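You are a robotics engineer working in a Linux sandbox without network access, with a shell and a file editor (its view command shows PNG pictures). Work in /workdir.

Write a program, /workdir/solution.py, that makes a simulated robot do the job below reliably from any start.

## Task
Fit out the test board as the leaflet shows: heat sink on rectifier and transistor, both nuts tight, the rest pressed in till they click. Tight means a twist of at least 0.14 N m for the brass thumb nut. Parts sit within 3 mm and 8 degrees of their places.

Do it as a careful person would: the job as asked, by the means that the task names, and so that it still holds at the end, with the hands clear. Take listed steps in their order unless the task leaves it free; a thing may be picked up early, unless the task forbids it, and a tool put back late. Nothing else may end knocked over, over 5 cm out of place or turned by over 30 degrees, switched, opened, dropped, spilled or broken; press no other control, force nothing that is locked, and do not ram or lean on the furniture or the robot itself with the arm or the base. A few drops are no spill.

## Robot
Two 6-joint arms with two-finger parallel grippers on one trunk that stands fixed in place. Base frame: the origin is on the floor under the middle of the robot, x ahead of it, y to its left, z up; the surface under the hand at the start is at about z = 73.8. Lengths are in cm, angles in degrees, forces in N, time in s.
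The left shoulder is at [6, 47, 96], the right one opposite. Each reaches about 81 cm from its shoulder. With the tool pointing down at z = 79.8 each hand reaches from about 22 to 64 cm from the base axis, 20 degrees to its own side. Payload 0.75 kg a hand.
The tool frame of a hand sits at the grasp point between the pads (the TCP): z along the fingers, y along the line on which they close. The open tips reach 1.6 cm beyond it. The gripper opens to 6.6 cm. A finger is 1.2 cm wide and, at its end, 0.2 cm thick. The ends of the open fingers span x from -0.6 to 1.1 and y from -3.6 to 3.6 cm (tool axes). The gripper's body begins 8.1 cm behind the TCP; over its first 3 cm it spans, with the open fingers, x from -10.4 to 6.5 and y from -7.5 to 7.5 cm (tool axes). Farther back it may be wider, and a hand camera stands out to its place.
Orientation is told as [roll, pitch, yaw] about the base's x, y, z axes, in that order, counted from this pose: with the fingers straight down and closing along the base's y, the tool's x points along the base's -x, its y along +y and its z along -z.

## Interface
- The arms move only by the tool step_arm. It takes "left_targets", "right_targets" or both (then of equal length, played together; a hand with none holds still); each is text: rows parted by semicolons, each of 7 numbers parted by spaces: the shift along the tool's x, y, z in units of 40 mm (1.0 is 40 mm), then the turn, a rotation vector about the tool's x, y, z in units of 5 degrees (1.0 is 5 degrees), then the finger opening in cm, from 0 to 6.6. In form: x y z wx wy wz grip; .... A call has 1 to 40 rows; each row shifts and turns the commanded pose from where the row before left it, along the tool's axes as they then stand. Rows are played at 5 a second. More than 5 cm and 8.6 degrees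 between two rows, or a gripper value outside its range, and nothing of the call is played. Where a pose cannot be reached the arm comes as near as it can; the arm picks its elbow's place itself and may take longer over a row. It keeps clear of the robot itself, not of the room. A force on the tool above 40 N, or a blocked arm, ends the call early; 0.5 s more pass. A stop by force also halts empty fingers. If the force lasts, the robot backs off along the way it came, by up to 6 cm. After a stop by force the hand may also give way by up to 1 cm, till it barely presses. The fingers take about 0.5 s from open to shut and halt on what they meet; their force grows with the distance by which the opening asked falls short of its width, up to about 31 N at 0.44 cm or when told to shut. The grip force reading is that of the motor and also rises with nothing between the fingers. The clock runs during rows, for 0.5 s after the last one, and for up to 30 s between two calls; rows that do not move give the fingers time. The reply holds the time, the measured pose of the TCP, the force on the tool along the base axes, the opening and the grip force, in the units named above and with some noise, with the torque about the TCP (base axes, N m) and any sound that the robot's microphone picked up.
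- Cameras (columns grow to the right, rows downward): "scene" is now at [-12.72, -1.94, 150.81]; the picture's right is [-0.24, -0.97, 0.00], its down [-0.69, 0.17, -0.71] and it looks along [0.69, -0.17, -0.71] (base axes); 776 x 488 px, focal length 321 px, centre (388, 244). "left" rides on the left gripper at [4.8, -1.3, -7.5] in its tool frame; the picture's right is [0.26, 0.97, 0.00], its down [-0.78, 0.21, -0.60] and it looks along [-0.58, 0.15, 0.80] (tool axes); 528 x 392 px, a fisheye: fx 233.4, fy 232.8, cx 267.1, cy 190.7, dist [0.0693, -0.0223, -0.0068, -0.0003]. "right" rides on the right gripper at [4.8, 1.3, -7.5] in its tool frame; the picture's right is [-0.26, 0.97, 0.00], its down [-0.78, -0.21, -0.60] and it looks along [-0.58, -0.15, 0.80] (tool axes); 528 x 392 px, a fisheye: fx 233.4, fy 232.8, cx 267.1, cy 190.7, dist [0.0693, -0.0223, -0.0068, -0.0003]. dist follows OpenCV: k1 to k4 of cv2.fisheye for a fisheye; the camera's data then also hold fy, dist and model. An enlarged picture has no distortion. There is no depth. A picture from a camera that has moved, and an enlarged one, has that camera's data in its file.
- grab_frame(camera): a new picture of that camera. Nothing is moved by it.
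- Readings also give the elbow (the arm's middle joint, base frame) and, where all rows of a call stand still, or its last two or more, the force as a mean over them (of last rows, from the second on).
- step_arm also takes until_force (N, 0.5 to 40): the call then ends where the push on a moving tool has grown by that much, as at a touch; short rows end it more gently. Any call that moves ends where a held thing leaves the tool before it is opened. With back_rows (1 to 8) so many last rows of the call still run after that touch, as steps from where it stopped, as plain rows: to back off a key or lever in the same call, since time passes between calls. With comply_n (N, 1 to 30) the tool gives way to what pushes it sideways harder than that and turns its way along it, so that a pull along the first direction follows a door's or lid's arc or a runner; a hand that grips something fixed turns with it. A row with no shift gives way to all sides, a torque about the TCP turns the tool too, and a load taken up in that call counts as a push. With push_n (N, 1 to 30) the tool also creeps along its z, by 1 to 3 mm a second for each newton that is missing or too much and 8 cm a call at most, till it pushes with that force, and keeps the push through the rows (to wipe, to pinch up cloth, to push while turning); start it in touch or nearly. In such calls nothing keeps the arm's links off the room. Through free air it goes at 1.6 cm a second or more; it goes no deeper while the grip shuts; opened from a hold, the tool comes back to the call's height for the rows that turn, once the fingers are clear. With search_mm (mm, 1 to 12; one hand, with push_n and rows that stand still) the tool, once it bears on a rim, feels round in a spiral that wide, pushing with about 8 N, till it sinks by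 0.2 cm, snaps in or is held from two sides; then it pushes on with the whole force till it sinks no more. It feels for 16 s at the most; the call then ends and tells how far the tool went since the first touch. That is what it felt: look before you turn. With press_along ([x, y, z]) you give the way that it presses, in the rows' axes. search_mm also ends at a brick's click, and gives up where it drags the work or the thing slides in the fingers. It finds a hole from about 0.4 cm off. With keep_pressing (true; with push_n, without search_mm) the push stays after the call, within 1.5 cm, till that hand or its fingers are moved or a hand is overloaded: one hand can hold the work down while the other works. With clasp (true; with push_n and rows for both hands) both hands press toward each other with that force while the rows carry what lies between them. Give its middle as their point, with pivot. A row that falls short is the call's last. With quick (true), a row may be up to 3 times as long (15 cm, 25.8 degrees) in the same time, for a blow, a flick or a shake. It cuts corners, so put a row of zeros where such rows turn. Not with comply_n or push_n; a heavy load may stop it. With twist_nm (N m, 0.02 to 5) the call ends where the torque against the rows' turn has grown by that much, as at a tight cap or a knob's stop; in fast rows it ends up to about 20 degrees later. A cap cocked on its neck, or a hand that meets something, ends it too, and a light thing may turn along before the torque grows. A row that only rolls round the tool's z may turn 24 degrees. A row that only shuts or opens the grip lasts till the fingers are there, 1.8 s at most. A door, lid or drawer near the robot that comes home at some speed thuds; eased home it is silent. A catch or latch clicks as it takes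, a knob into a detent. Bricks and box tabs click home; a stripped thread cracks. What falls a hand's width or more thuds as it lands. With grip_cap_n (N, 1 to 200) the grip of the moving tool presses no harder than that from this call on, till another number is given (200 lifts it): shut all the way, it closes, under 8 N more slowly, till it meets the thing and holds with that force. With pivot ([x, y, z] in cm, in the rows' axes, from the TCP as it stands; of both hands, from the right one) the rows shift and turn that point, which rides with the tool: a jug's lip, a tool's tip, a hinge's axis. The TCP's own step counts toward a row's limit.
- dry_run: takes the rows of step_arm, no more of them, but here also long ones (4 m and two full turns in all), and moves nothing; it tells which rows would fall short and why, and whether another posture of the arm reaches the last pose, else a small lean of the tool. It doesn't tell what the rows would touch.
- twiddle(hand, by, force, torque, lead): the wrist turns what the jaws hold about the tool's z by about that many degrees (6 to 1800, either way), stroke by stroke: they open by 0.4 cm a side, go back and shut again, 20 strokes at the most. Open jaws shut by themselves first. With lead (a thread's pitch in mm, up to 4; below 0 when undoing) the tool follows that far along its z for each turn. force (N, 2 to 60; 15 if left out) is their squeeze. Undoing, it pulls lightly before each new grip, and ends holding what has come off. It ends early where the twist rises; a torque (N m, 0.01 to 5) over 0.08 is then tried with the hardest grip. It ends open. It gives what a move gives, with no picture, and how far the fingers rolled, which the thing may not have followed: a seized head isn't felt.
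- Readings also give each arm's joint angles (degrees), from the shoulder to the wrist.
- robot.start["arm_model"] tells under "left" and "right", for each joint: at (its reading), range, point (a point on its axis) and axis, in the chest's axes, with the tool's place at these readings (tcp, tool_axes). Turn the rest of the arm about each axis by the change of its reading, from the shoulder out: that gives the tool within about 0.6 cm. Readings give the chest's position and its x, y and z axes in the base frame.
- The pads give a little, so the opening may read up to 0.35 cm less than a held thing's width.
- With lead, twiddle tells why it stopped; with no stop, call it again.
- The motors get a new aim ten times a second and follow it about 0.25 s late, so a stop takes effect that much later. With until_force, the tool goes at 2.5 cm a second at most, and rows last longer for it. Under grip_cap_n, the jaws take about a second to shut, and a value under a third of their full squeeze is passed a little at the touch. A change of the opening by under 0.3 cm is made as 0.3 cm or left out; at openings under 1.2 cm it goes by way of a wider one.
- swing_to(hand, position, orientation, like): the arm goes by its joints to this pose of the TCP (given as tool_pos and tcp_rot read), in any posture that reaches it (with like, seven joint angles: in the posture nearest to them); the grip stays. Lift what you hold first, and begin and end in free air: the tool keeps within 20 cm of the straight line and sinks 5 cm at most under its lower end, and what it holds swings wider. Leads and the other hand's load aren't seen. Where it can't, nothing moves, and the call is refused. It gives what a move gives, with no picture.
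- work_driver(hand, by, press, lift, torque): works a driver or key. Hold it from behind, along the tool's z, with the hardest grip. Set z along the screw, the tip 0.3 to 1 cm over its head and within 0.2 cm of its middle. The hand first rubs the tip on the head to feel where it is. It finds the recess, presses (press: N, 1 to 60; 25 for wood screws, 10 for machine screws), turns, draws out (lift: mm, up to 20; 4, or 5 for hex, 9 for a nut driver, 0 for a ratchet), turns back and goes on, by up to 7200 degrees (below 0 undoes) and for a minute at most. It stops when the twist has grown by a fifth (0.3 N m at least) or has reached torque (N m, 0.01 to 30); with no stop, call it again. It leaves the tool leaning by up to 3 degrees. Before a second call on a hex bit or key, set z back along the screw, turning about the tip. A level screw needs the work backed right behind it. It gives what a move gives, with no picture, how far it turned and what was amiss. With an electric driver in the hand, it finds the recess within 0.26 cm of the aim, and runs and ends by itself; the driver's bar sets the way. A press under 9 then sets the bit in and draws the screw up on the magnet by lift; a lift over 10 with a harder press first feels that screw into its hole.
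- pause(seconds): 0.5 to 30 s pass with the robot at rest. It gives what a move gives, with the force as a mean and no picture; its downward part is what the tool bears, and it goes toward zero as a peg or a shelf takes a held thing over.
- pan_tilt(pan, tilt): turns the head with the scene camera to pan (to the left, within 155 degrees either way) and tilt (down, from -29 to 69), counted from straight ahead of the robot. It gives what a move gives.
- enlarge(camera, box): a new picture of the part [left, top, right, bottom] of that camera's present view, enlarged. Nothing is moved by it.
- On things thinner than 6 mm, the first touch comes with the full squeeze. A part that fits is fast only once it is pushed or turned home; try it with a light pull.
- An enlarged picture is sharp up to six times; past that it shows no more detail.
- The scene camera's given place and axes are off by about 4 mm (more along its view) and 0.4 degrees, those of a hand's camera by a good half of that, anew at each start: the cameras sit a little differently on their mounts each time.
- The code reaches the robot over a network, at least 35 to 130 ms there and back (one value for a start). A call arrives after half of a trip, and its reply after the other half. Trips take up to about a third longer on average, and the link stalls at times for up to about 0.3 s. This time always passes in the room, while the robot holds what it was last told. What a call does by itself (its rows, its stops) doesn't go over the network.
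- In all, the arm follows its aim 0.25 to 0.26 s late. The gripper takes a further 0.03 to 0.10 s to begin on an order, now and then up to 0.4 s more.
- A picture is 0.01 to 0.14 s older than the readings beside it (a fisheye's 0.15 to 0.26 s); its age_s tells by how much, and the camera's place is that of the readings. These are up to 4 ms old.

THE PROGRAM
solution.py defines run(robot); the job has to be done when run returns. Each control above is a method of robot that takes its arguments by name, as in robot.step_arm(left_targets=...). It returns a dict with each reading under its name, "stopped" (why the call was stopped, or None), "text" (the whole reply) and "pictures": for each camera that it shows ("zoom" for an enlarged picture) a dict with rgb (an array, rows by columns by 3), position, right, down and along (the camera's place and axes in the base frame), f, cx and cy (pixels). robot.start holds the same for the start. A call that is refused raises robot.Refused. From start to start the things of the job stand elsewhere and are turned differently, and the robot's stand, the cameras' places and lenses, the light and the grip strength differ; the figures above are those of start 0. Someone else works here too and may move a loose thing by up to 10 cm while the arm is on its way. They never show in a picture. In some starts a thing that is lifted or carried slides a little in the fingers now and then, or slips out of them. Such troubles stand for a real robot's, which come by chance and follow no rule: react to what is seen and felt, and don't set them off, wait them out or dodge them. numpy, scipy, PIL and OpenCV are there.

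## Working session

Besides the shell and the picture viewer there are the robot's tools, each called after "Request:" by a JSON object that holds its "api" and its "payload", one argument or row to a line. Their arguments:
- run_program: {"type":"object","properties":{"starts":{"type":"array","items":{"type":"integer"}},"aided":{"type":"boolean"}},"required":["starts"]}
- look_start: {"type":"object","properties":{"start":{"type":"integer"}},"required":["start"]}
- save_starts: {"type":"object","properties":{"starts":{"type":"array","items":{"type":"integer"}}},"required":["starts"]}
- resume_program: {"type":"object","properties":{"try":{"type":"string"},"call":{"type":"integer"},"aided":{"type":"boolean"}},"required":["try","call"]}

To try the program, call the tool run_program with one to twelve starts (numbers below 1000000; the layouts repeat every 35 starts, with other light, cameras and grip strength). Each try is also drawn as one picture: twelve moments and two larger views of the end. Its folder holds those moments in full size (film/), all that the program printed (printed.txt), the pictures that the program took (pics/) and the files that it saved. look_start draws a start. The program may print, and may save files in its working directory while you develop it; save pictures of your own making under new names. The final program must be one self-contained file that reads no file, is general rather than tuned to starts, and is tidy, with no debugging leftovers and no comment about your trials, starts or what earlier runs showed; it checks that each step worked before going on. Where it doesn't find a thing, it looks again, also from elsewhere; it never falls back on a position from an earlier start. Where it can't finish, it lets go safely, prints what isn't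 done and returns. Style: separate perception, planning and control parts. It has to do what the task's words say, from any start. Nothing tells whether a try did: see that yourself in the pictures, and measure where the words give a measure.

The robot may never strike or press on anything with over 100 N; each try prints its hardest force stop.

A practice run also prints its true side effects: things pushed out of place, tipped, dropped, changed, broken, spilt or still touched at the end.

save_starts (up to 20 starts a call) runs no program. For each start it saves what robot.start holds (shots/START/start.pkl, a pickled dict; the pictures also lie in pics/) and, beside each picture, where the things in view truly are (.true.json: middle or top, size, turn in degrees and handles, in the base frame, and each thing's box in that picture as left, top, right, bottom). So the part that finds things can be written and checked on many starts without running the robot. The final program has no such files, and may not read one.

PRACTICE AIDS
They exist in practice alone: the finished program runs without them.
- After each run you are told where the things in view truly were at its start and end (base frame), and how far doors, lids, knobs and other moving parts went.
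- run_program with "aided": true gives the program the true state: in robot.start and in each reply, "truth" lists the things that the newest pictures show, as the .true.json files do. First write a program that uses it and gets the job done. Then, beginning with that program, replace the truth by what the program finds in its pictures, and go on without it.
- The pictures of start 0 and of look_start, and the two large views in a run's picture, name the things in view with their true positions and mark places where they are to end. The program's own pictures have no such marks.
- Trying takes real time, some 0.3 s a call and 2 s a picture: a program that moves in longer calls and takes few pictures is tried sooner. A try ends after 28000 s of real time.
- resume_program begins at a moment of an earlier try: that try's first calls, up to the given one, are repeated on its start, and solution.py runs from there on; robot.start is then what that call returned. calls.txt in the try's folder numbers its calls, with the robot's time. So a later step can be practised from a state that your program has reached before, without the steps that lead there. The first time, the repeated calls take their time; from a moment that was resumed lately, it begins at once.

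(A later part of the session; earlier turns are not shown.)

```bash
cd /workdir; cat dev/r5.py; cat dev/u5.py; cat dev/u7.py; cat dev/harness.py
```

```text
exec(open('/workdir/dev/lib.py').read())
import sys
os.chdir('/tmp'); out=[]
def note(*a,**k): out.append(' '.join(map(str,a[2:])))
for s in map(int,sys.argv[1:]):
    st=pickle.load(open(f'/workdir/shots/{s}/start.pkl','rb')); rig=Rig(st)
    rig.first_guess=true_board(s)
    tr={}
    for c in ('scene','left','right'):
        for x in json.load(open(f'/workdir/shots/{s}/pics/000_{c}.true.json'))['things']: tr[x['name'],tuple(x['centre'])]=x
    parts=[Part(*true_pose(x)) for x in tr.values() if x['name'] in NAMES]
    for p in parts: p.pose=p.kind.levelled(p.pose)
    pl=Planner(rig); print(s,rig.board[:3,3]); todo=list(PLACES)
    while todo:
        t=time.time(); place=pl.next_place([p for p in todo if p.step==todo[0].step],[p for p in parts if p.place]); todo.remove(place); t1=time.time()-t
        c=[p for p in parts if p.kind is place.kind and not p.place]; goal=rig.board@place.pose
        if not c: parts.append(Part(place.kind,goal)); parts[-1].place=place; continue
        p=c[0]; out.clear(); t=time.time()
        for n in range(4):
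            try: x=pl.first_transfer(p,goal,[o for o in parts if o is not p])
            except Mishap: out.append('NONE'); pickle.dump((p.pose,[(o.kind.name,o.pose) for o in parts if o is not p],goal),open(f'/tmp/none_{s}_{p.kind.name[:4]}.pkl','wb')); break
            p.pose=x.end
            if x.final: break
        p.pose=goal; p.place=place
        print('  ',place.kind.name[:9].ljust(9),'%.1f+%.1fs'%(t1,time.time()-t),' | '.join(out))
exec(open('/workdir/dev/lib.py').read())
def note(*a,**k): print(*a)
for f in sorted(glob.glob('/tmp/none_*.pkl')):
    s=int(f.split('_')[1]); kind=[k for n,k in KINDS.items() if n.startswith(f.split('_')[2][:-4])][0]
    st=pickle.load(open(f'/workdir/shots/{s}/start.pkl','rb')); rig=Rig(st); rig.first_guess=true_board(s); pl=Planner(rig)
    T,others,goal=pickle.load(open(f,'rb')); others=[Part(KINDS[n],P) for n,P in others]; terrain=Terrain(rig.board,others)
    here=Station(pl,kind,T,Terrain(rig.board,others,73.7),.9); end=Station(pl,kind,goal,terrain,.5,True); a,b=here.costs.min(1),end.costs.min(1); here.add_crowding(); end.add_crowding()
    print(s,kind.name,T[:3,3],a,here.costs.min(1),'end',b,end.costs.min(1),len(pl.staging_poses(kind,terrain,[r for r in RESTS[kind] if usual(kind,r)])))
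    print('   near',[(o.kind.name,round(norm(o.centre-apply(T,kind.middle)),1)) for o in others if norm(o.centre-apply(T,kind.middle))<6])
exec(open('/workdir/dev/lib.py').read())
import sys
st=pickle.load(open('/workdir/shots/0/start.pkl','rb')); rig=Rig(st); pl=Planner(rig)
for k in KINDS.values(): print(k.name,[round(apply(r,k.middle)[2],2) for r in RESTS[k]],end='; ')
print()
for b in [(58,-5),(58,0),(58,5),(58,10),(58,15),(53,-5),(53,0),(53,5),(53,10),(48,0),(43,-5),(43,0),(43,5)]:
    rig.first_guess=pose(turn('z',-90),(b[0]+.3,b[1]+.2,75.56)); B=rig.board; out=[]
    for p in PLACES:
        r=[]
        for same in (0,1):
            parts=[Part(o.kind,B@o.pose) for o in PLACES if o is not p and o.step<p.step+same]
            s=Station(pl,p.kind,B@p.pose,Terrain(B,parts),pl.ROOM_TO_FREE,True); s.add_crowding(); c=s.costs+s.grasps.costs
            h,g=np.unravel_index(c.argmin(),c.shape); ch=rig.chains[HANDS[h]]
            r.append((c.min(),'%.1f %s w%.1f r%.1f'%(c.min(),HANDS[h][0],s.grasps.widths[g],ch.room(ch.posture(s.pose(h,g)@s.grasps.tools[g])))))
        if r[1][0]>2.5: out.append('%s[%s%s]'%(p.kind.name[:7],r[0][1],'' if r[0][1]==r[1][1] else ' / '+r[1][1]))
    print(b,' '.join(out))


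# ---- development harness
import pickle,os,sys,time,io
np.set_printoptions(suppress=True,linewidth=200,precision=2,floatmode='fixed')
NAMES={'bridge rectifier':'rectifier','power transistor':'transistor','long heat sink':'heat sink','choke coil':'choke','black box capacitor':'black capacitor','grey box capacitor':'grey capacitor','small transformer':'transformer','yellow box capacitor':'yellow capacitor','plug-in relay':'relay','blue can capacitor':'blue can','purple can capacitor':'purple can','fuse carrier':'fuse carrier','control card':'control card','round buzzer':'buzzer','brass thumb nut':'nut'}
class G: tap=None; job=None; log=None; loud=False; shows=0; stop=None; cpu=time.process_time()
class Tap:
    def __init__(s,robot): s._r=robot; s.start=robot.start; s.Refused=robot.Refused; s.n=0; s.now=robot.start.get('truth') or []; s.clock=0; s.last=robot.start
    def __getattr__(s,name):
        if name.startswith('__'): raise AttributeError(name)
        def call(**kw):
            r=getattr(s._r,name)(**kw); s.n+=1; s.now=r.get('truth') or []
            if 'left_tool_pos' in r:
                s.last=r; s.clock=r['clock']
                ex=[l for l in r['text'].split('\n') if l and not l.startswith(('left_','right_','clock','chest','head','left joints','right joints','stops so far','stopped in'))]
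                if ex or r['stopped']: note('  <%s>'%name,r['stopped'] or '',' '.join(ex)[:400])
            return r
        return call
def overlay(view,kind,T):
    im=np.clip(view.image,0,255).astype(np.uint8).copy()
    i,p,a,o=kind.shape.seen_from(apply(inverse(T),view.eye)); w=apply(T,p); w=w[view.shows(w)] if len(w) else w
    for u,v in view.project(w): cv2.circle(im,(int(u*16),int(v*16)),14,(255,0,255),-1,cv2.LINE_AA,4)
    return im
def note(*a,quiet=0,show=None):
    if G.log is None: G.log=open('log.txt','a')
    n=G.tap.n if G.tap else 0
    line='%d '%n+' '.join(str(x) for x in a if x is not None)
    if show:
        os.makedirs('ov',exist_ok=True); G.shows+=1
        cv2.imwrite('ov/%04d_%d.jpg'%(n,G.shows),overlay(*show)[...,::-1])
    G.log.write(line+'\n'); G.log.flush()
    if G.loud and not quiet: print(line)
def truth(part,place=None):
    l=[x for x in G.tap.now if NAMES.get(x['name'])==part.kind.name]
    if not l: return None
    x=min(l,key=lambda x:norm(np.subtract(x['centre'],part.centre))); c=np.array(x['centre'])
    B=G.job.rig.board[:3,3]; B=np.array([round((B[0]-3.3)/5)*5+3.3,round((B[1]-.2)/5)*5+.2,75.56])
    p=min((p for p in PLACES if p.kind is part.kind),key=lambda p:norm(B+[p.at[1],-p.at[0],0]-c))
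    return 'true %s yaw %.0f tilt %.0f'%(c-B-[p.at[1],-p.at[0],p.at[2]+part.kind.middle[2]],x['yaw'],x['tilt'])
class Pk(pickle.Pickler):
    def persistent_id(s,o):
        if isinstance(o,Kind): return ('k',o.name)
        if isinstance(o,Place): return ('p',PLACES.index(o))
        if isinstance(o,Tap): return ('r',0)
        if isinstance(o,type) and globals().get(o.__name__) is o and o.__module__==Job.__module__: return ('c',o.__name__)
    def reducer_override(s,o):
        if type(o).__module__==Job.__module__ and not isinstance(o,type) and hasattr(o,'__dict__') and not callable(o):
            d=dict(o.__dict__)
            if isinstance(o,View): d['image']=np.clip(o.image+0.5,0,255).astype(np.uint8)
            if isinstance(o,Planner): d['known_grasps']={}
            if isinstance(o,Job): d.pop('troubles',0)
            return (object.__new__,(type(o),),d)
        return NotImplemented
class Un(pickle.Unpickler):
    def persistent_load(s,i): return {'k':lambda:KINDS[i[1]],'p':lambda:PLACES[i[1]],'r':lambda:G.tap,'c':lambda:globals()[i[1]]}[i[0]]()
def checkpoint(job,extra=None):
    Pk(open('cp%d.pkl'%G.tap.n,'wb')).dump((job,G.tap.n,extra)); note('CHECKPOINT clock %.0f cpu %.0f'%(G.tap.clock,time.process_time()-G.cpu),[p.kind.name[:5] for p in job.scene.parts if p.place][-2:])
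def load(f):
    job,n,extra=Un(open(f,'rb')).load()
    if G.tap: G.tap.n=n
    for v in [v for p in job.scene.parts for v in p.views]+list(job.scene.lenses.values()): v.image=v.image.astype(np.float32)
    G.job=job; G.extra=extra; return job
def begin(robot,state=None):
    G.tap=Tap(robot)
    if isinstance(state,(list,tuple)): state=[s for s in state if s.split('/')[0].split('_')[1]==os.getcwd().split('_')[-1]][0]
    G.job=load('/workdir/runs/'+state) if state else Job(G.tap)
    upgrade(G.job)
    if state and 'left_tool_pos' in robot.start and max(np.abs(G.job.arms[h].q-read_joints(robot.start,h)).max() for h in HANDS)>1: print('REPLAY DIFFERS'); raise Enough
    return G.job
def upgrade(job):
    if G.tap: job.troubles=(Mishap,G.tap.Refused,ValueError)
    for o,k,v in [(job,'prepared',True),(job,'checked',False),(job.planner,'failures',{}),(job.worker,'clicked',set())]+[(p,'support',0.0) for p in job.scene.parts]+[(a,'calls',50) for a in job.arms.values()]:
        if not hasattr(o,k): setattr(o,k,v)
    for o,k,v in [(p,'leaning',False) for p in job.scene.parts]+[(a,k,v) for a in job.arms.values() for k,v in (('sounds',[]),('astray',False),('play_of_joints',Arm.PLAY.copy()))]:
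        if not hasattr(o,k): setattr(o,k,v)
class Enough(Exception): pass
def on_progress(job):
    checkpoint(job)
    if G.stop and G.stop(job): raise Enough
def on_mishap(job):
    import traceback; e=sys.exc_info()[1]; note('MISHAP',e,[f.name for f in traceback.extract_tb(e.__traceback__)][1:]); checkpoint(job)
    G.mishaps=getattr(G,'mishaps',0)+1
    if G.mishaps>getattr(G,'max_mishaps',99): raise Enough
def zoom(job,hand,part):
    o='left' if hand=='right' else 'right'
    job.scene.look(o,job.arms[o].tool[:3,3]-UP*30,2); job.scene.look('scene',part.centre,5); job.scene.look(hand,part.centre,4)
_play,_aims=Arm.play,Arm.aims
def _aims2(s,path,loads=None):
    G.path=np.array(path),loads; return _aims(s,path,loads)
def _play2(s,aims,openings=None,**o):
    q0=s.q.copy(); path=getattr(G,'path',None); G.path=None; bias=np.array(s.bias)
    try: _play(s,aims,openings,**o)
    finally:
        with open('arm.pkl','ab') as f: pickle.dump(dict(n=G.tap.n,by=sys._getframe(1).f_code.co_name,hand=s.hand,q0=q0,path=path,cmd=s.nominal.posture(np.array(aims)),q=s.q.copy(),bias=bias,F=s.reply[s.hand+'_ft_force'],M=s.reply[s.hand+'_moment'],w=s.nominal.weight(s.q),tag=getattr(G,'tag',None)),f)
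Arm.play,Arm.aims=_play2,_aims2
def armlog(run):
    out=[]
    with open('/workdir/runs/%s/arm.pkl'%run,'rb') as f:
        while f.peek(1): out.append(pickle.load(f))
    return out

def dump(tag,*what):
    if not G.tap: return
    os.makedirs('dump',exist_ok=True); Pk(open('dump/%s%04d.pkl'%(tag,G.tap.n),'wb')).dump((what,G.tap.now))
_fih,_exa=found_in_hand,Scene.examine
def found_in_hand(view,kind,grip):
    h=G.tap and G.job.worker.hold
    if h: dump('hand',view,kind,grip,h.arm.tool)
    return _fih(view,kind,grip)
def _examine(s,part,view):
    dump('exam',part,view,[(p.kind,p.pose,p.place) for p in s.others(part)],s.rig.board); return _exa(s,part,view)
Scene.examine=_examine
def start_no(): return int(os.getcwd().split('start')[-1])
```

```bash
cd /workdir; cat src/g_scene.py
```

```text
# =============================================================================================
# Perception: what is known of the scene
# =============================================================================================

class Mishap(Exception):
    """A step didn't work out; the text tells what was seen or felt."""


class Unreachable(Mishap):
    """No hand can get where it would have to."""


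def arm_bodies(arm):
    """An arm's fingers, hand and forearm as bodies that hide things."""
    tool, points, _ = arm.chain.frames(arm.q)
    forearm = Solid(np.vstack([end + block((5.0, 5.0, 5.0)).corners for end in points[2:4]]))
    return ([(tool @ pose(None, (0, side * arm.width / 2, 0)), FINGERS[side], 0.12) for side in (-1, 1)],
            [(tool, PALM + [LENS], 0.3), (np.eye(4), [forearm], 0.0)])


class Scene:
    """Takes the pictures, and keeps the list of parts and their poses up to date from them."""

    AREA = np.array([[-22.0, -52.0], [7.0, 31.0]])
    WIDE_AREA = np.array([[-23.0, -60.0], [13.0, 33.0]])

    def __init__(self, robot, rig, arms):
        self.robot, self.rig, self.arms = robot, rig, arms
        self.lenses = {name: View(picture) for name, picture in robot.start["pictures"].items()}
        self.parts, self.refuted = [], []

    def look(self, camera, point, size):
        """An enlarged view of so many cm around a point."""
        lens = self.lenses[camera]
        joints = None if camera == "scene" else self.arms[camera].q
        lens.pose = self.rig.camera(camera, lens.reading if joints is None else joints)
        half = size / 2 / norm(point - lens.eye) * lens.focal[0] * (lens.size / lens.size[1] if joints is None else 1)
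        half = np.clip(half, lens.size / 13 if joints is None else 30, lens.size / 2 - 1 if joints is None else 130)
        middle = np.clip(lens.project(point), half, lens.size - half)
        reply = self.robot.enlarge(camera=camera, box=np.r_[middle - half, middle + half].astype(int).tolist())
        bodies = []
        for hand, arm in self.arms.items():
            fingers, rest = arm_bodies(arm)
            bodies += fingers + ([] if hand == camera else rest)
        return self.rig.view(reply["pictures"]["zoom"], camera, joints).behind(bodies, point, size)

    def look_at(self, camera, part):
        return self.look(camera, part.centre, part.kind.span + 3.0)

    def others(self, part):
        return [other for other in self.parts if other is not part]

    def screened(self, view, part, centre=None):
        """A view with the things in its way that may hide a part."""
        bodies = [(other.pose, other.kind.solids, 0.06) for other in self.others(part)]
        bodies += [(self.rig.board, BOARD_BODIES, -0.03)]
        return view.behind(bodies, part.centre if centre is None else centre, part.kind.span / 2 + 1.0)

    def find_board(self):
        """A first guess of the board's pose from the head's camera, which is then turned to the work."""
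        view = self.rig.view(self.robot.grab_frame(camera="scene")["pictures"]["scene"], "scene")
        board = search_board(view, pose(turn("z", -90), (52.0, 5.0, BOARD_HEIGHT)), (24, 18), range(-12, 13, 3))
        self.rig.first_guess = board
        self.robot.pan_tilt(pan=math.degrees(math.atan2(board[1, 3] - 9, board[0, 3])), tilt=53)
        self.lenses["scene"] = View(self.robot.grab_frame(camera="scene")["pictures"]["scene"])
        if not self.sight_board("scene"):
            raise Mishap("the board isn't seen")

    def sight_board(self, camera):
        """Calibrates a camera, and its arm, by one more view of the board. False if that isn't seen well."""
        T = self.rig.board
        view = self.look(camera, T[:3, 3], 23.0)
        T = search_board(view, T, (4, 4), range(-9, 10))
        T = fit_shape([view], BOARD_SHAPE, T, (1, 1, 0.05, 0.5, 0.5, 5), (0.5, 0.4, 0.3, 0.3)).pose
        fit = fit_shape([view], BOARD_SHAPE, T, (1, 1, 1, 5, 5, 5), (0.4, 0.3, 0.3, 0.2, 0.2, 0.12, 0.08, 0.05, 0.05))
        if fit.support > 0.45:
            self.rig.add(view, fit)
            self.rig.solve()
        return fit.support > 0.45

    def on_board(self, spots):
        local = apply(inverse(self.rig.board), np.c_[spots, np.zeros(len(spots))])
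        return (np.abs(local[:, :2]) < np.array(BOARD_FRAME) / 2).all(1)

    def missing(self):
        """The kinds of those parts that the leaflet asks for and that aren't known to be anywhere."""
        kinds = [place.kind for place in PLACES]
        for part in self.parts:
            kinds.remove(part.kind)
        return kinds

    def loose(self, kind):
        return [part for part in self.parts if part.kind is kind and not part.place]

    def scan_points(self):
        """Points spread over the table, those near the board first."""
        steps = sorted(itertools.product((-14.0, 2.0), np.arange(-48.0, 33.0, 16.0)), key=norm)
        return [self.rig.board[:3, 3] + (x, y, -1.0) for x, y in steps]

    def overview(self):
        """Features of enlarged pictures that cover the table."""
        points = [self.rig.board[:3, 3] + (x, y, -1.0) for x in (-14.0, 0.0) for y in (-40.0, -12.0, 16.0)]
        return [Features(self.look("scene", point, 24.0), point) for point in points]

    def survey(self, pictures):
        """Finds all loose parts anew. Those that lie as before keep what is known of them."""
        known = [part for part in self.parts if not part.place]
        self.parts = [part for part in self.parts if part.place]
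        self.search(pictures, known=known)

    def search(self, pictures, anyhow=False, known=()):
        """Looks for the missing parts on the table; anyhow also looks farther, on the board and for odd poses."""
        low, high = self.rig.board[:2, 3] + (self.WIDE_AREA if anyhow else self.AREA)
        sightings = []
        for kind in dict.fromkeys(self.missing()):
            sightings += search_area(pictures, kind, low, high, lambda spots: ~self.on_board(spots), FLOOR_GUESS, anyhow)
            for height in (0.0, 0.6, 1.6) if anyhow else ():
                corners = self.rig.board[:2, 3] + np.array([[-0.5], [0.5]]) * BOARD_FRAME[::-1]
                sightings += search_area(pictures, kind, *corners, self.on_board, BOARD_HEIGHT + height, True, 3)

        def as_before(sighting):
            return next((part for part in known if part.views and part.kind is sighting.kind
                         and norm(part.centre - sighting.centre) < 0.7), None)

        for sighting in sorted(sightings, key=lambda sighting: -sighting.merit - 0.3 * bool(as_before(sighting))):
            part = as_before(sighting) or Part(sighting.kind, sighting.pose, 0.5 * sighting.sureness)
            refuted = sum(kind is part.kind and norm(at - part.centre) < 1.0 for kind, at in self.refuted)
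            if (part.kind in self.missing() and sighting.merit > (0.2 if anyhow or part.views else 0.3) + 0.25 * refuted
                    and not any(overlap(part, other) for other in self.parts)):
                self.parts.append(part)
                note("seen", part.kind.name, part.centre, round(sighting.merit, 2), round(part.sureness, 1), quiet=1)  #DEV

    def forget(self, part):
        self.parts = self.others(part)

    def examine(self, part, view):
        """Corrects the pose of a loose part, and which end is its top, from a close view."""
        view, kind = self.screened(view, part), part.kind
        features = Features(view, part.centre, 0.5)
        height = part.corners[:, 2].min()
        height = height if height > TABLE_HEIGHT + 0.8 else FLOOR_GUESS
        options = [refined(features, kind, part.pose, 1.0)]
        if not part.views or options[0].support < 0.8 or norm(options[0].centre - part.centre) > 0.45:
            options += other_ways(features, kind, part.centre, height)
        options = sorted(options, key=lambda sighting: -sighting.merit)[:4]
        seen = max(options, key=lambda sighting: sighting.merit * (1 + 2 * backing(part.views, sighting)))
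        if backing(part.views, seen) < 0.5:
            part.views = []
        rivals = [rival for other in KINDS.values() if other.colour == kind.colour and other is not kind
                  and not part.views and not part.sureness > 2 and abs(other.span - kind.span) < 1.0
                  for rival in other_ways(features, other, part.centre, height)]
        note("examine", kind.name, "merit %.2f sup %.2f sure %.1f" % (seen.merit, seen.support, seen.sureness), seen.centre - part.centre, "back %.2f" % backing(part.views, seen), max([round(r.merit, 2) for r in rivals], default=""), show=(view, kind, seen.pose))  #DEV
        if (seen.merit < 0.17 or seen.support < 0.5 or any(rival.merit > 1.2 * seen.merit for rival in rivals)
                or any(overlap(seen, other) for other in self.others(part) if other.place)):
            self.refuted.append((kind, part.centre))
            self.forget(part)
            raise Mishap(f"the {kind.name} isn't where it was seen")
        agreement = seen.pose[:3, 2] @ part.pose[:3, 2]
        sureness = seen.sureness + part.sureness * round(agreement) * (norm(seen.centre - part.centre) < 1.5)
        T = seen.pose @ kind.upended if sureness < 0 and kind.marked else seen.pose
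        flat = fit_shape([view], kind.shape, laid_flat(kind, T), (0.3, 0.3, 0.15, 0.3, 0.3, 3), (0.2, 0.12, 0.08, 0.05),
                         pivot=seen.centre)
        part.leaning = flat.support < seen.support - 0.07 or part.leaning and bool(part.views)
        note("  flat", "%.2f" % flat.support, "tilt %.1f" % norm(difference(laid_flat(kind, T), kind.levelled(T))[3:]), part.leaning, truth(part), quiet=1)  #DEV
        T, tilt = (T, 3.0) if part.leaning else (flat.pose, 0.2)
        part.views = part.views[-1:] + [view]
        if len(part.views) > 1:
            T = fit_shape(part.views, kind.shape, T, (1, 1, 0.25, tilt, tilt, 8), (0.3, 0.2, 0.12, 0.08),
                          pivot=seen.centre).pose
            T = fit_shape([view], kind.shape, T, (0.08, 0.08, 0.08, tilt / 4, tilt / 4, 0.7), (0.12, 0.08, 0.05),
                          pivot=seen.centre).pose
        part.pose, part.sureness, part.support = kind.levelled(T), abs(sureness), seen.support

    def board_seen(self, view):
        """The board's pose as a view shows it."""
        board = self.rig.board
        screened = view.behind([(part.pose, part.kind.solids, 0.1) for part in self.parts], board[:3, 3], 16.0)
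        spread = (0.1, 0.1, 0.1, 0.1, 0.1, 0.2) if view.camera == "scene" else (0.25, 0.25, 0.15, 0.3, 0.3, 0.6)
        fit = fit_shape([screened], BOARD_SHAPE, board, spread, (0.4, 0.3, 0.2, 0.12, 0.08, 0.05, 0.05))
        note("  board", view.camera, difference(fit.pose, board), "sup %.2f len %.0f" % (fit.support, fit.length), quiet=1)  #DEV
        return fit.pose if fit.support > 0.4 and fit.length > 5 else board

    def board_view(self, camera, point, size):
        """A view of a spot on the board, with the board's pose as it shows it."""
        view = self.look(camera, point, size)
        return view, self.board_seen(view)

    def board_overview(self):
        return self.board_view("scene", self.rig.board[:3, 3] + UP, 21.0)

    def fit_on_board(self, views, part, expected, spread, pivot=None):
        """The fit of a part, in the board's frame, to such views."""
        views = [self.screened(view, part).within(board) for view, board in views]
        fit = fit_shape(views, part.kind.shape, expected, spread, (0.3, 0.2, 0.12, 0.08, 0.05, 0.05), pivot=pivot)
        note("on board" if pivot is not None else "  board part", part.kind.name, difference(fit.pose, expected), "sd", np.sqrt(np.diag(fit.covariance))[:3], "sup %.2f len %.1f" % (fit.support, fit.length), truth(part), show=(views[-1], part.kind, fit.pose) if pivot is not None else None, quiet=pivot is None)  #DEV
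        return fit

    def see_held(self, hold):
        """Corrects how a part sits in a hand from that hand's camera, and returns the view."""
        arm, part = hold.arm, hold.part
        view = self.look(arm.hand, part.centre - UP, max(part.kind.span + 3.0, 9.0))
        fit = found_in_hand(view.within(arm.tool), part.kind, hold.first_grip)
        change = difference(fit.pose, hold.first_grip)
        note("in hand", change, "sup %.2f len %.1f" % (fit.support, fit.length), show=(view, part.kind, arm.tool @ fit.pose))  #DEV
        if fit.support > 0.35:
            hold.grip = fit.pose
            if norm(change[:3]) > 0.3 or norm(change[3:]) > 3:
                hold.first_grip = fit.pose
        hold.follow()
        return view

    def see_over_board(self, hold):
        """The fit of a held part in the board's frame, from pictures that show both."""
        views = [self.see_held(hold), self.look("scene", hold.part.centre, 18.0)]
        views = [(view, self.board_seen(view)) for view in views]
        into_board = inverse(views[0][1])
        return self.fit_on_board(views, hold.part, into_board @ hold.part.pose, (0.15, 0.15, 0.15, 1, 1, 1),
                                 apply(into_board @ hold.arm.tool, TIP))

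    def see_in_place(self, part, place, views):
        """Corrects the pose of a part that should sit in a place; True if it does and rests on no wall."""
        kind = part.kind
        seated = kind.nearest_like(place.pose, inverse(self.rig.board) @ part.pose)
        guesses = [seated]
        for side in np.vstack([np.eye(3)[:2], -np.eye(3)[:2]]) if place.wall_height else ():
            length = np.abs(side) @ kind.size
            guesses += turned(shifted(seated, 0.25 * side), place.at - side * length / 2, np.cross(side, UP),
                              [math.degrees(place.wall_height / length)])
        fits = [self.fit_on_board(views, part, guess, (0.12, 0.12, 0.1, 2, 2, 3)) for guess in guesses]
        fit = max(fits, key=lambda fit: fit.support + 0.04 * (fit is fits[0]))
        part.pose = self.rig.board @ fit.pose
        miss = norm(apply(fit.pose, kind.middle) - apply(seated, kind.middle))
        note("in place?", kind.name, fits.index(fit), np.array([f.support for f in fits]), difference(fit.pose, seated), truth(part))  #DEV
        return fit.support > 0.45 and miss < 0.28 and angle_between(fit.pose[:3, 2], UP) < 4.0

    def see_nut(self, nut, place, views):
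        """Corrects the pose of a nut that should be on its stud, and tells how high it stands; None if it isn't there."""
        fits = [self.fit_on_board(views, nut, shifted(place.pose, UP * height), (0.03, 0.03, 0.2, 0.3, 0.3, 0.3))
                for height in (0.1, 0.55, 1.0)]
        fit = max(fits, key=lambda fit: fit.support)
        nut.pose = self.rig.board @ fit.pose
        return fit.pose[2, 3] - place.at[2] if fit.support > 0.5 else None

    def review(self):
        """Forgets those parts that were put in their places and are now seen not to be there."""
        views = [self.board_overview()]
        placed = [part for part in self.parts if part.place]
        last_step = max((part.place.step for part in placed), default=0)
        for part in placed:
            if part.place.fixing == SCREWED:
                there = self.see_nut(part, part.place, views) is not None
            elif part.place.fixing == LAID:
                there = part.place.step < last_step or self.see_in_place(part, part.place, views)
            else:
                fit = self.fit_on_board(views, part, inverse(self.rig.board) @ part.pose, (0.1, 0.1, 0.1, 2, 2, 2))
                there = fit.support > 0.35 or fit.length < 4
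            if not there:
                print(f"The {part.kind.name} is no longer in its place.")
                self.forget(part)

    def see_flutes(self, nut, hand):
        """The angle at which the flutes of a nut stand, as a complex number that goes round once for each flute."""
        view = self.look(hand, nut.centre, 4.0)
        T = fit_shape([view], nut.kind.shape, nut.pose, (0.2, 0.2, 0.1, 0.3, 0.3, 0.1)).pose
        ring = circle(2.08, 360)
        flank = np.array([T[:3, 3] + ring + UP * height for height in np.arange(0.6, 1.1, 0.1)])
        facing = (unit(view.eye - flank[-1]) * unit(ring)).sum(1) > 0.12
        facing &= view.shows(flank[0]) & view.shows(flank[-1])
        tones = np.log(sample(view.image, view.project(flank)) + 25.0).mean(0)
        steps = np.linalg.norm(np.roll(tones, 1, 0) - np.roll(tones, -1, 0), axis=1)[facing]
        steps = steps / (steps + np.median(steps) * 2 + 1e-6) if len(steps) else steps
        waves = ((ring[facing] @ (1, 1j, 0)) / 1.04) ** FLUTES
        return (steps - steps.sum() / max(len(steps), 1)) @ waves


def overlap(one, other):
    """Whether the middle of either part lies in or close by the other."""
    return any(solid.depth(apply(inverse(a.pose), b.centre)) < 0.4 * b.kind.size.min()
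               for a, b in ((one, other), (other, one)) for solid in a.kind.solids)
```

```bash
cd /workdir; cat src/e_kin.py; cat dev/u8.py; cat dev/lib.py; cat dev/ed.py
```

```text
# =============================================================================================
# Models: arm kinematics
# =============================================================================================

HANDS = ("left", "right")
TOOL_DOWN = np.diag([-1.0, 1.0, -1.0])


def tool_pose(position, roll_pitch_yaw):
    return pose(Rotation.from_euler("xyz", roll_pitch_yaw, degrees=True).as_matrix() @ TOOL_DOWN, position)


class Chain:
    """One arm: waist, shoulder, elbow, forearm roll, wrist pitch and wrist roll.

    Joint angles are counted as they are read; zeros holds what the true angles have more.
    """

    def __init__(self, model, chest):
        self.zeros = np.zeros(6)
        points = np.array(model["point"])
        self.shoulder = points[1] + chest
        self.sense = model["axis"][0][2]
        self.upper = norm(points[3] - points[1])
        self.fore = norm(points[5] - points[3])
        self.hand = norm(np.array(model["tcp"]) - points[5])
        elbow = points[3] - points[1]
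        azimuth = math.radians(self.sense * model["at"][0])
        outward = elbow[0] * math.cos(azimuth) + elbow[1] * math.sin(azimuth)
        self.crank = math.degrees(math.atan2(outward, elbow[2])) - model["at"][1]
        self.low, self.high = np.delete(np.array(model["range"], float), 2, axis=0).T
        self.low[2:5], self.high[3] = (self.crank + 4.0, -150.0, 8.0), 150.0

    def frames(self, q):
        """Tool pose, and a point and the axis of each joint."""
        s, q = self.sense, q + self.zeros
        waist = turn("z", s * q[0])
        elbow = self.shoulder + self.upper * (waist @ turn("y", q[1] + self.crank))[:, 2]
        fore = waist @ turn("y", q[1] + q[2])
        wrist = elbow + self.fore * fore[:, 2]
        rolled = fore @ turn("z", s * q[3])
        rot = rolled @ turn("y", q[4]) @ turn("z", s * q[5])
        points = np.array([self.shoulder, self.shoulder, elbow, wrist, wrist, wrist])
        axes = np.array([s * UP, waist[:, 1], waist[:, 1], s * fore[:, 2], rolled[:, 1], s * rot[:, 2]])
        return pose(rot, wrist + self.hand * rot[:, 2]), points, axes

    def forward(self, q):
        return self.frames(q)[0]

    def jacobian(self, q, point=None):
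        """Shift (cm) of a point on the tool and turn (degrees) per degree of each joint."""
        T, points, axes = self.frames(q)
        point = T[:3, 3] if point is None else point
        return np.vstack([np.radians(np.cross(axes, point - points)).T, axes.T])

    def posture(self, T):
        """Joint angles for tool poses, with the wrist bent down and whatever the limits; nan if too far."""
        x, y, z = np.moveaxis(T[..., :3, 3] - self.hand * T[..., :3, 2] - self.shoulder, -1, 0)
        bend = (x * x + y * y + z * z - self.upper ** 2 - self.fore ** 2) / (2 * self.upper * self.fore)
        bend = np.arccos(np.where(np.abs(bend) < 1, bend, np.nan))
        upper = np.arctan2(np.hypot(x, y), z) - np.arctan2(self.fore * np.sin(bend),
                                                           self.upper + self.fore * np.cos(bend))
        azimuth = np.arctan2(y, x)
        ca, sa, cf, sf = (f(angle)[..., None] for angle in (azimuth, upper + bend) for f in (np.cos, np.sin))
        outward = ca * T[..., 0, :3] + sa * T[..., 1, :3]
        sideways = ca * T[..., 1, :3] - sa * T[..., 0, :3]
        under, ahead = cf * outward - sf * T[..., 2, :3], sf * outward + cf * T[..., 2, :3]
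        s, crank = self.sense, math.radians(self.crank)
        q = np.stack([s * azimuth, upper - crank, bend + crank, s * np.arctan2(sideways[..., 2], under[..., 2]),
                      np.arccos(np.clip(ahead[..., 2], -1, 1)), s * np.arctan2(ahead[..., 1], -ahead[..., 0])], -1)
        return wrapped(np.degrees(q) - self.zeros)

    def room(self, q):
        """Degrees from the nearest joint limit; far below zero where there is no posture."""
        return np.nan_to_num(np.minimum(q - self.low, self.high - q).min(-1), nan=-99.0)

    def solve(self, T, room=0.0):
        """Joint angles at least so far within the limits; None if there are none."""
        q = self.posture(T)
        return q if self.room(q) >= room else None

    def eased(self, q):
        """A posture short of the shoulder's limit with the fingertips where q has them and the tool turned a little."""
        excess, goal = q[1] + 0.4 - self.high[1], self.forward(q)
        weights = np.array([50.0, 50.0, 50.0, 1.0, 1.0, 1.0])
        for count in range(3 * (excess > 0)):
            q = q - np.eye(6)[1] * excess * (count == 0)
            T = self.forward(q)
            miss = np.r_[apply(goal, TIP) - apply(T, TIP), difference(goal, T)[3:]]
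            rows = self.jacobian(q, apply(T, TIP)) * weights[:, None] * (np.arange(6) != 1)
            q = q + np.linalg.lstsq(rows, miss * weights, rcond=None)[0]
        return q

    def joints(self, T, rounded):
        """Joint angles from a reading of the tool's pose and the coarser readings of the joints."""
        weights = 1 / np.array([0.01, 0.01, 0.01, 0.04, 0.04, 0.04])
        rows = np.vstack([self.jacobian(rounded) * weights[:, None], np.eye(6) / 0.05])
        miss = np.r_[difference(T, self.forward(rounded)) * weights, np.zeros(6)]
        return rounded + np.linalg.lstsq(rows, miss, rcond=None)[0]

    def torques(self, q, force, twist=0.0):
        """What the joints must give (N m) for the fingertips to push down with a force and twist clockwise."""
        rows = self.jacobian(q, apply(self.forward(q), TIP))
        return -np.degrees(rows[2]) * force / 100 - rows[5] * twist

    def weight(self, q):
        """Torque (N m) of the arm's own weight about each joint."""
        T, points, axes = self.frames(q)
        elbow, wrist = points[2], points[3]
        masses = ((0.79, 2, 0.3 * self.shoulder + 0.7 * elbow), (0.73, 3, 0.38 * elbow + 0.62 * wrist),
                  (0.12, 5, wrist + 4.7 * T[:3, 2]), (0.6, 6, wrist + 10.5 * T[:3, 2] - 2.4 * T[:3, 0]))
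        torque = np.zeros(6)
        for mass, joints, centre in masses:
            lever = centre - points[:joints]
            torque[:joints] += 0.0981 * mass * (axes[:joints, 1] * lever[:, 0] - axes[:joints, 0] * lever[:, 1])
        return torque
exec(open('/workdir/dev/lib.py').read())
st=pickle.load(open('/workdir/shots/0/start.pkl','rb')); rig=Rig(st); pl=Planner(rig)
for b,i,hand,sg in [((58,-5),1,'right',1),((58,0),0,'left',-1),((58,0),1,'left',-1),((58,0),1,'right',1),((58,-5),0,'left',-1)]:
    rig.first_guess=pose(turn('z',-90),(b[0]+.3,b[1]+.2,75.56)); B=rig.board; p=PLACES[i]; ch=rig.chains[hand]; k=p.kind
    terrain=Terrain(B,[]); print(b,k.name,hand)
    for yaw in (0,3,6,9,12):
        row=[]
        for lean in (50,55,60,64,68):
            rot=turn('z',sg*yaw)@turn('y',-lean)@TOOL_DOWN
            pinch=apply(B,p.at)+turn('z',sg*yaw)@[-(k.size[1]/2-0.3),0,1.0]
            T=pose(rot,pinch+0.25*rot[:,2]-rot@TIP); q=ch.posture(T)
            row.append('%5.1f/%4.2f/%4.2f'%(max(ch.room(q),-9.9),terrain.over(apply(T,finger_points(k.size[0]+.5)),0).min(),terrain.over(apply(T,PALM_POINTS),0.3).min()))
        print('  ',yaw,*row)
import glob,os,pickle,json,time
for _f in sorted(glob.glob("/workdir/src/*.py"))+["/workdir/dev/harness.py"]:
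    exec(compile(open(_f).read(),_f,'exec'))
np.set_printoptions(suppress=True,linewidth=200)
def draw(view,items,sc=2,crop=None):
    im=cv2.resize(np.clip(view.image,0,255).astype(np.uint8),None,fx=sc,fy=sc,interpolation=cv2.INTER_CUBIC)
    for shape,T,col in items:
        i,p,a,o=shape.seen_from(apply(inverse(T),view.eye))
        w=apply(T,p); w=w[view.shows(w)] if len(w) else w
        for u,v in (view.project(w)+0.5)*sc-0.5: cv2.circle(im,(int(u*16),int(v*16)),12,col,-1,cv2.LINE_AA,4)
    return im
def savim(im,f='/workdir/pics/m.png'): cv2.imwrite(f,np.ascontiguousarray(im[...,::-1]))
def tile(ims,cols,size=None):
    if size: ims=[cv2.resize(m,size,interpolation=cv2.INTER_AREA) for m in ims]
    h=max(m.shape[0] for m in ims); w=max(m.shape[1] for m in ims)
    W=np.zeros((h*((len(ims)+cols-1)//cols),w*cols,3),np.uint8)
    for i,m in enumerate(ims): W[(i//cols)*h:(i//cols)*h+m.shape[0],(i%cols)*w:(i%cols)*w+m.shape[1]]=m
    return W
def Q(r,h): return np.delete(np.array(r[h+'_joint angles'],float),2)
NAMES={'bridge rectifier':'rectifier','power transistor':'transistor','long heat sink':'heat sink','choke coil':'choke','black box capacitor':'black capacitor','grey box capacitor':'grey capacitor','small transformer':'transformer','yellow box capacitor':'yellow capacitor','plug-in relay':'relay','blue can capacitor':'blue can','purple can capacitor':'purple can','fuse carrier':'fuse carrier','control card':'control card','round buzzer':'buzzer','brass thumb nut':'nut'}
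def true_pose(x,sign=1):
    k=KINDS[NAMES[x['name']]]; R=turn('z',x['yaw'])@turn('x',sign*x['tilt'])
    return k,pose(R,np.array(x['centre'])-R@k.middle)
def loadrig(s):
    rig=Rig(pickle.load(open(f'/workdir/shots/{s}/start.pkl','rb'))); rig.errors,rig.first_guess=pickle.load(open(f'/workdir/dev/rig{s}.pkl','rb'))
    rig.errors=np.r_[rig.errors,np.zeros(42-len(rig.errors))]; rig.correct_chains()
    return rig
STARTS=[0,1,2,3,7,8,10,11,14,16]
def loadrun(d,cp='cal2'):
    c=pickle.load(open(f'/workdir/runs/{d}/{cp}.pkl','rb')); rig=Rig(c['start']); rig.errors,rig.first_guess,rig.sightings=c['rig']
    rig.errors=np.r_[rig.errors,np.zeros(42-len(rig.errors))]; rig.correct_chains()
    return rig,c
def mkview(rig,rec):
    tag,h,pic,q,w,now=rec; v=rig.view(pic,h,q)
    if h!='scene':
        T=rig.chains[h].forward(v.reading); v.blockers=[(T@pose(None,[0,k*w/2,0]),FINGERS[k],.12) for k in (1,-1)]
    return v
def loadviews(d): return pickle.load(open(f'/workdir/runs/{d}/views.pkl','rb'))
def plot(X,Y,title='',size=(700,260),lim=None):
    X=np.array(X,float); Y=np.array(Y,float).reshape(len(X),-1); im=np.full((size[1],size[0],3),255,np.uint8)
    lo,hi=lim or (np.nanmin(Y),np.nanmax(Y))
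    px=lambda x:(x-X.min())/(np.ptp(X)+1e-9)*(size[0]-50)+45; py=lambda y:size[1]-20-(np.clip(y,lo,hi)-lo)/(hi-lo)*(size[1]-35)
    for y in np.linspace(lo,hi,5): cv2.line(im,(45,int(py(y))),(size[0],int(py(y))),(210,210,210)); cv2.putText(im,'%.2f'%y,(0,int(py(y))+4),0,.4,(0,0,0))
    for x in np.linspace(X.min(),X.max(),9)[:-1]: cv2.putText(im,'%.0f'%x,(int(px(x)),size[1]-4),0,.4,(0,0,0))
    for y,c in zip(Y.T,[(220,0,0),(0,160,0),(0,0,230),(200,150,0),(160,0,200),(0,170,170)]):
        p=np.int32(np.c_[px(X),py(y)]); cv2.polylines(im,[p],False,c,1,cv2.LINE_AA)
        for u in p: cv2.circle(im,tuple(map(int,u)),2,c,-1)
    cv2.putText(im,title,(50,12),0,.45,(0,0,0)); return im
import functools
@functools.lru_cache(4)
def runinfo(run):
    d='/workdir/runs/'+run
    calls=[int(l.split()[0]) for l in open(d+'/calls.txt') if 'enlarge' in l]
    pics=sorted(glob.glob(d+'/pics/*_zoom.png'),key=lambda f:int(f.split('/')[-1].split('_')[0]))
    cp=sorted(glob.glob(d+'/cp*.pkl'),key=lambda f:int(f.split('cp')[-1][:-4]))
    return dict(zip(calls[-len(pics):],pics)),load(cp[-1]),armlog(run)
def view_at(run,n):
    pics,job,log=runinfo(run); f=pics[max(k for k in pics if k<=n)]; p=json.load(open(f[:-4]+'.json')); p['rgb']=cv2.imread(f)[...,::-1]
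    if p['position'][2]>140: return job.rig.view(p,'scene')
    qs={h:[r['q'] for r in log if r['hand']==h and r['n']<=n][-1] for h in HANDS}
    h=min(HANDS,key=lambda h:norm(job.rig.camera(h,qs[h])[:3,3]-p['position'])); v=job.rig.view(p,h,qs[h]); v.tool=job.rig.chains[h].forward(qs[h])
    return v
BOARDS=dict(enumerate([(53,5),(53,0),(58,0),(53,10),(53,5),(43,0),(53,5),(43,15),(58,-5),(58,5),(43,-5),(48,10),(48,0),(48,0),(43,0),(58,0),(48,15),(48,10),(48,15),(43,10)]))
def true_board(s): return pose(turn('z',-90),(BOARDS[s][0]+.3,BOARDS[s][1]+.2,75.56))
def sub(f,a,b):
    f='/workdir/src/'+f if not f.startswith(('/','dev')) else f
    s=open(f).read(); assert s.count(a)==1,(f,a,s.count(a)); open(f,'w').write(s.replace(a,b))
def cut(f,a,b,new):
    f='/workdir/src/'+f if not f.startswith(('/','dev')) else f
    s=open(f).read(); assert s.count(a)==1,(f,a,s.count(a)); i=s.index(a); j=s.index(b,i+1) if b else len(s); open(f,'w').write(s[:i]+new+s[j:])
```

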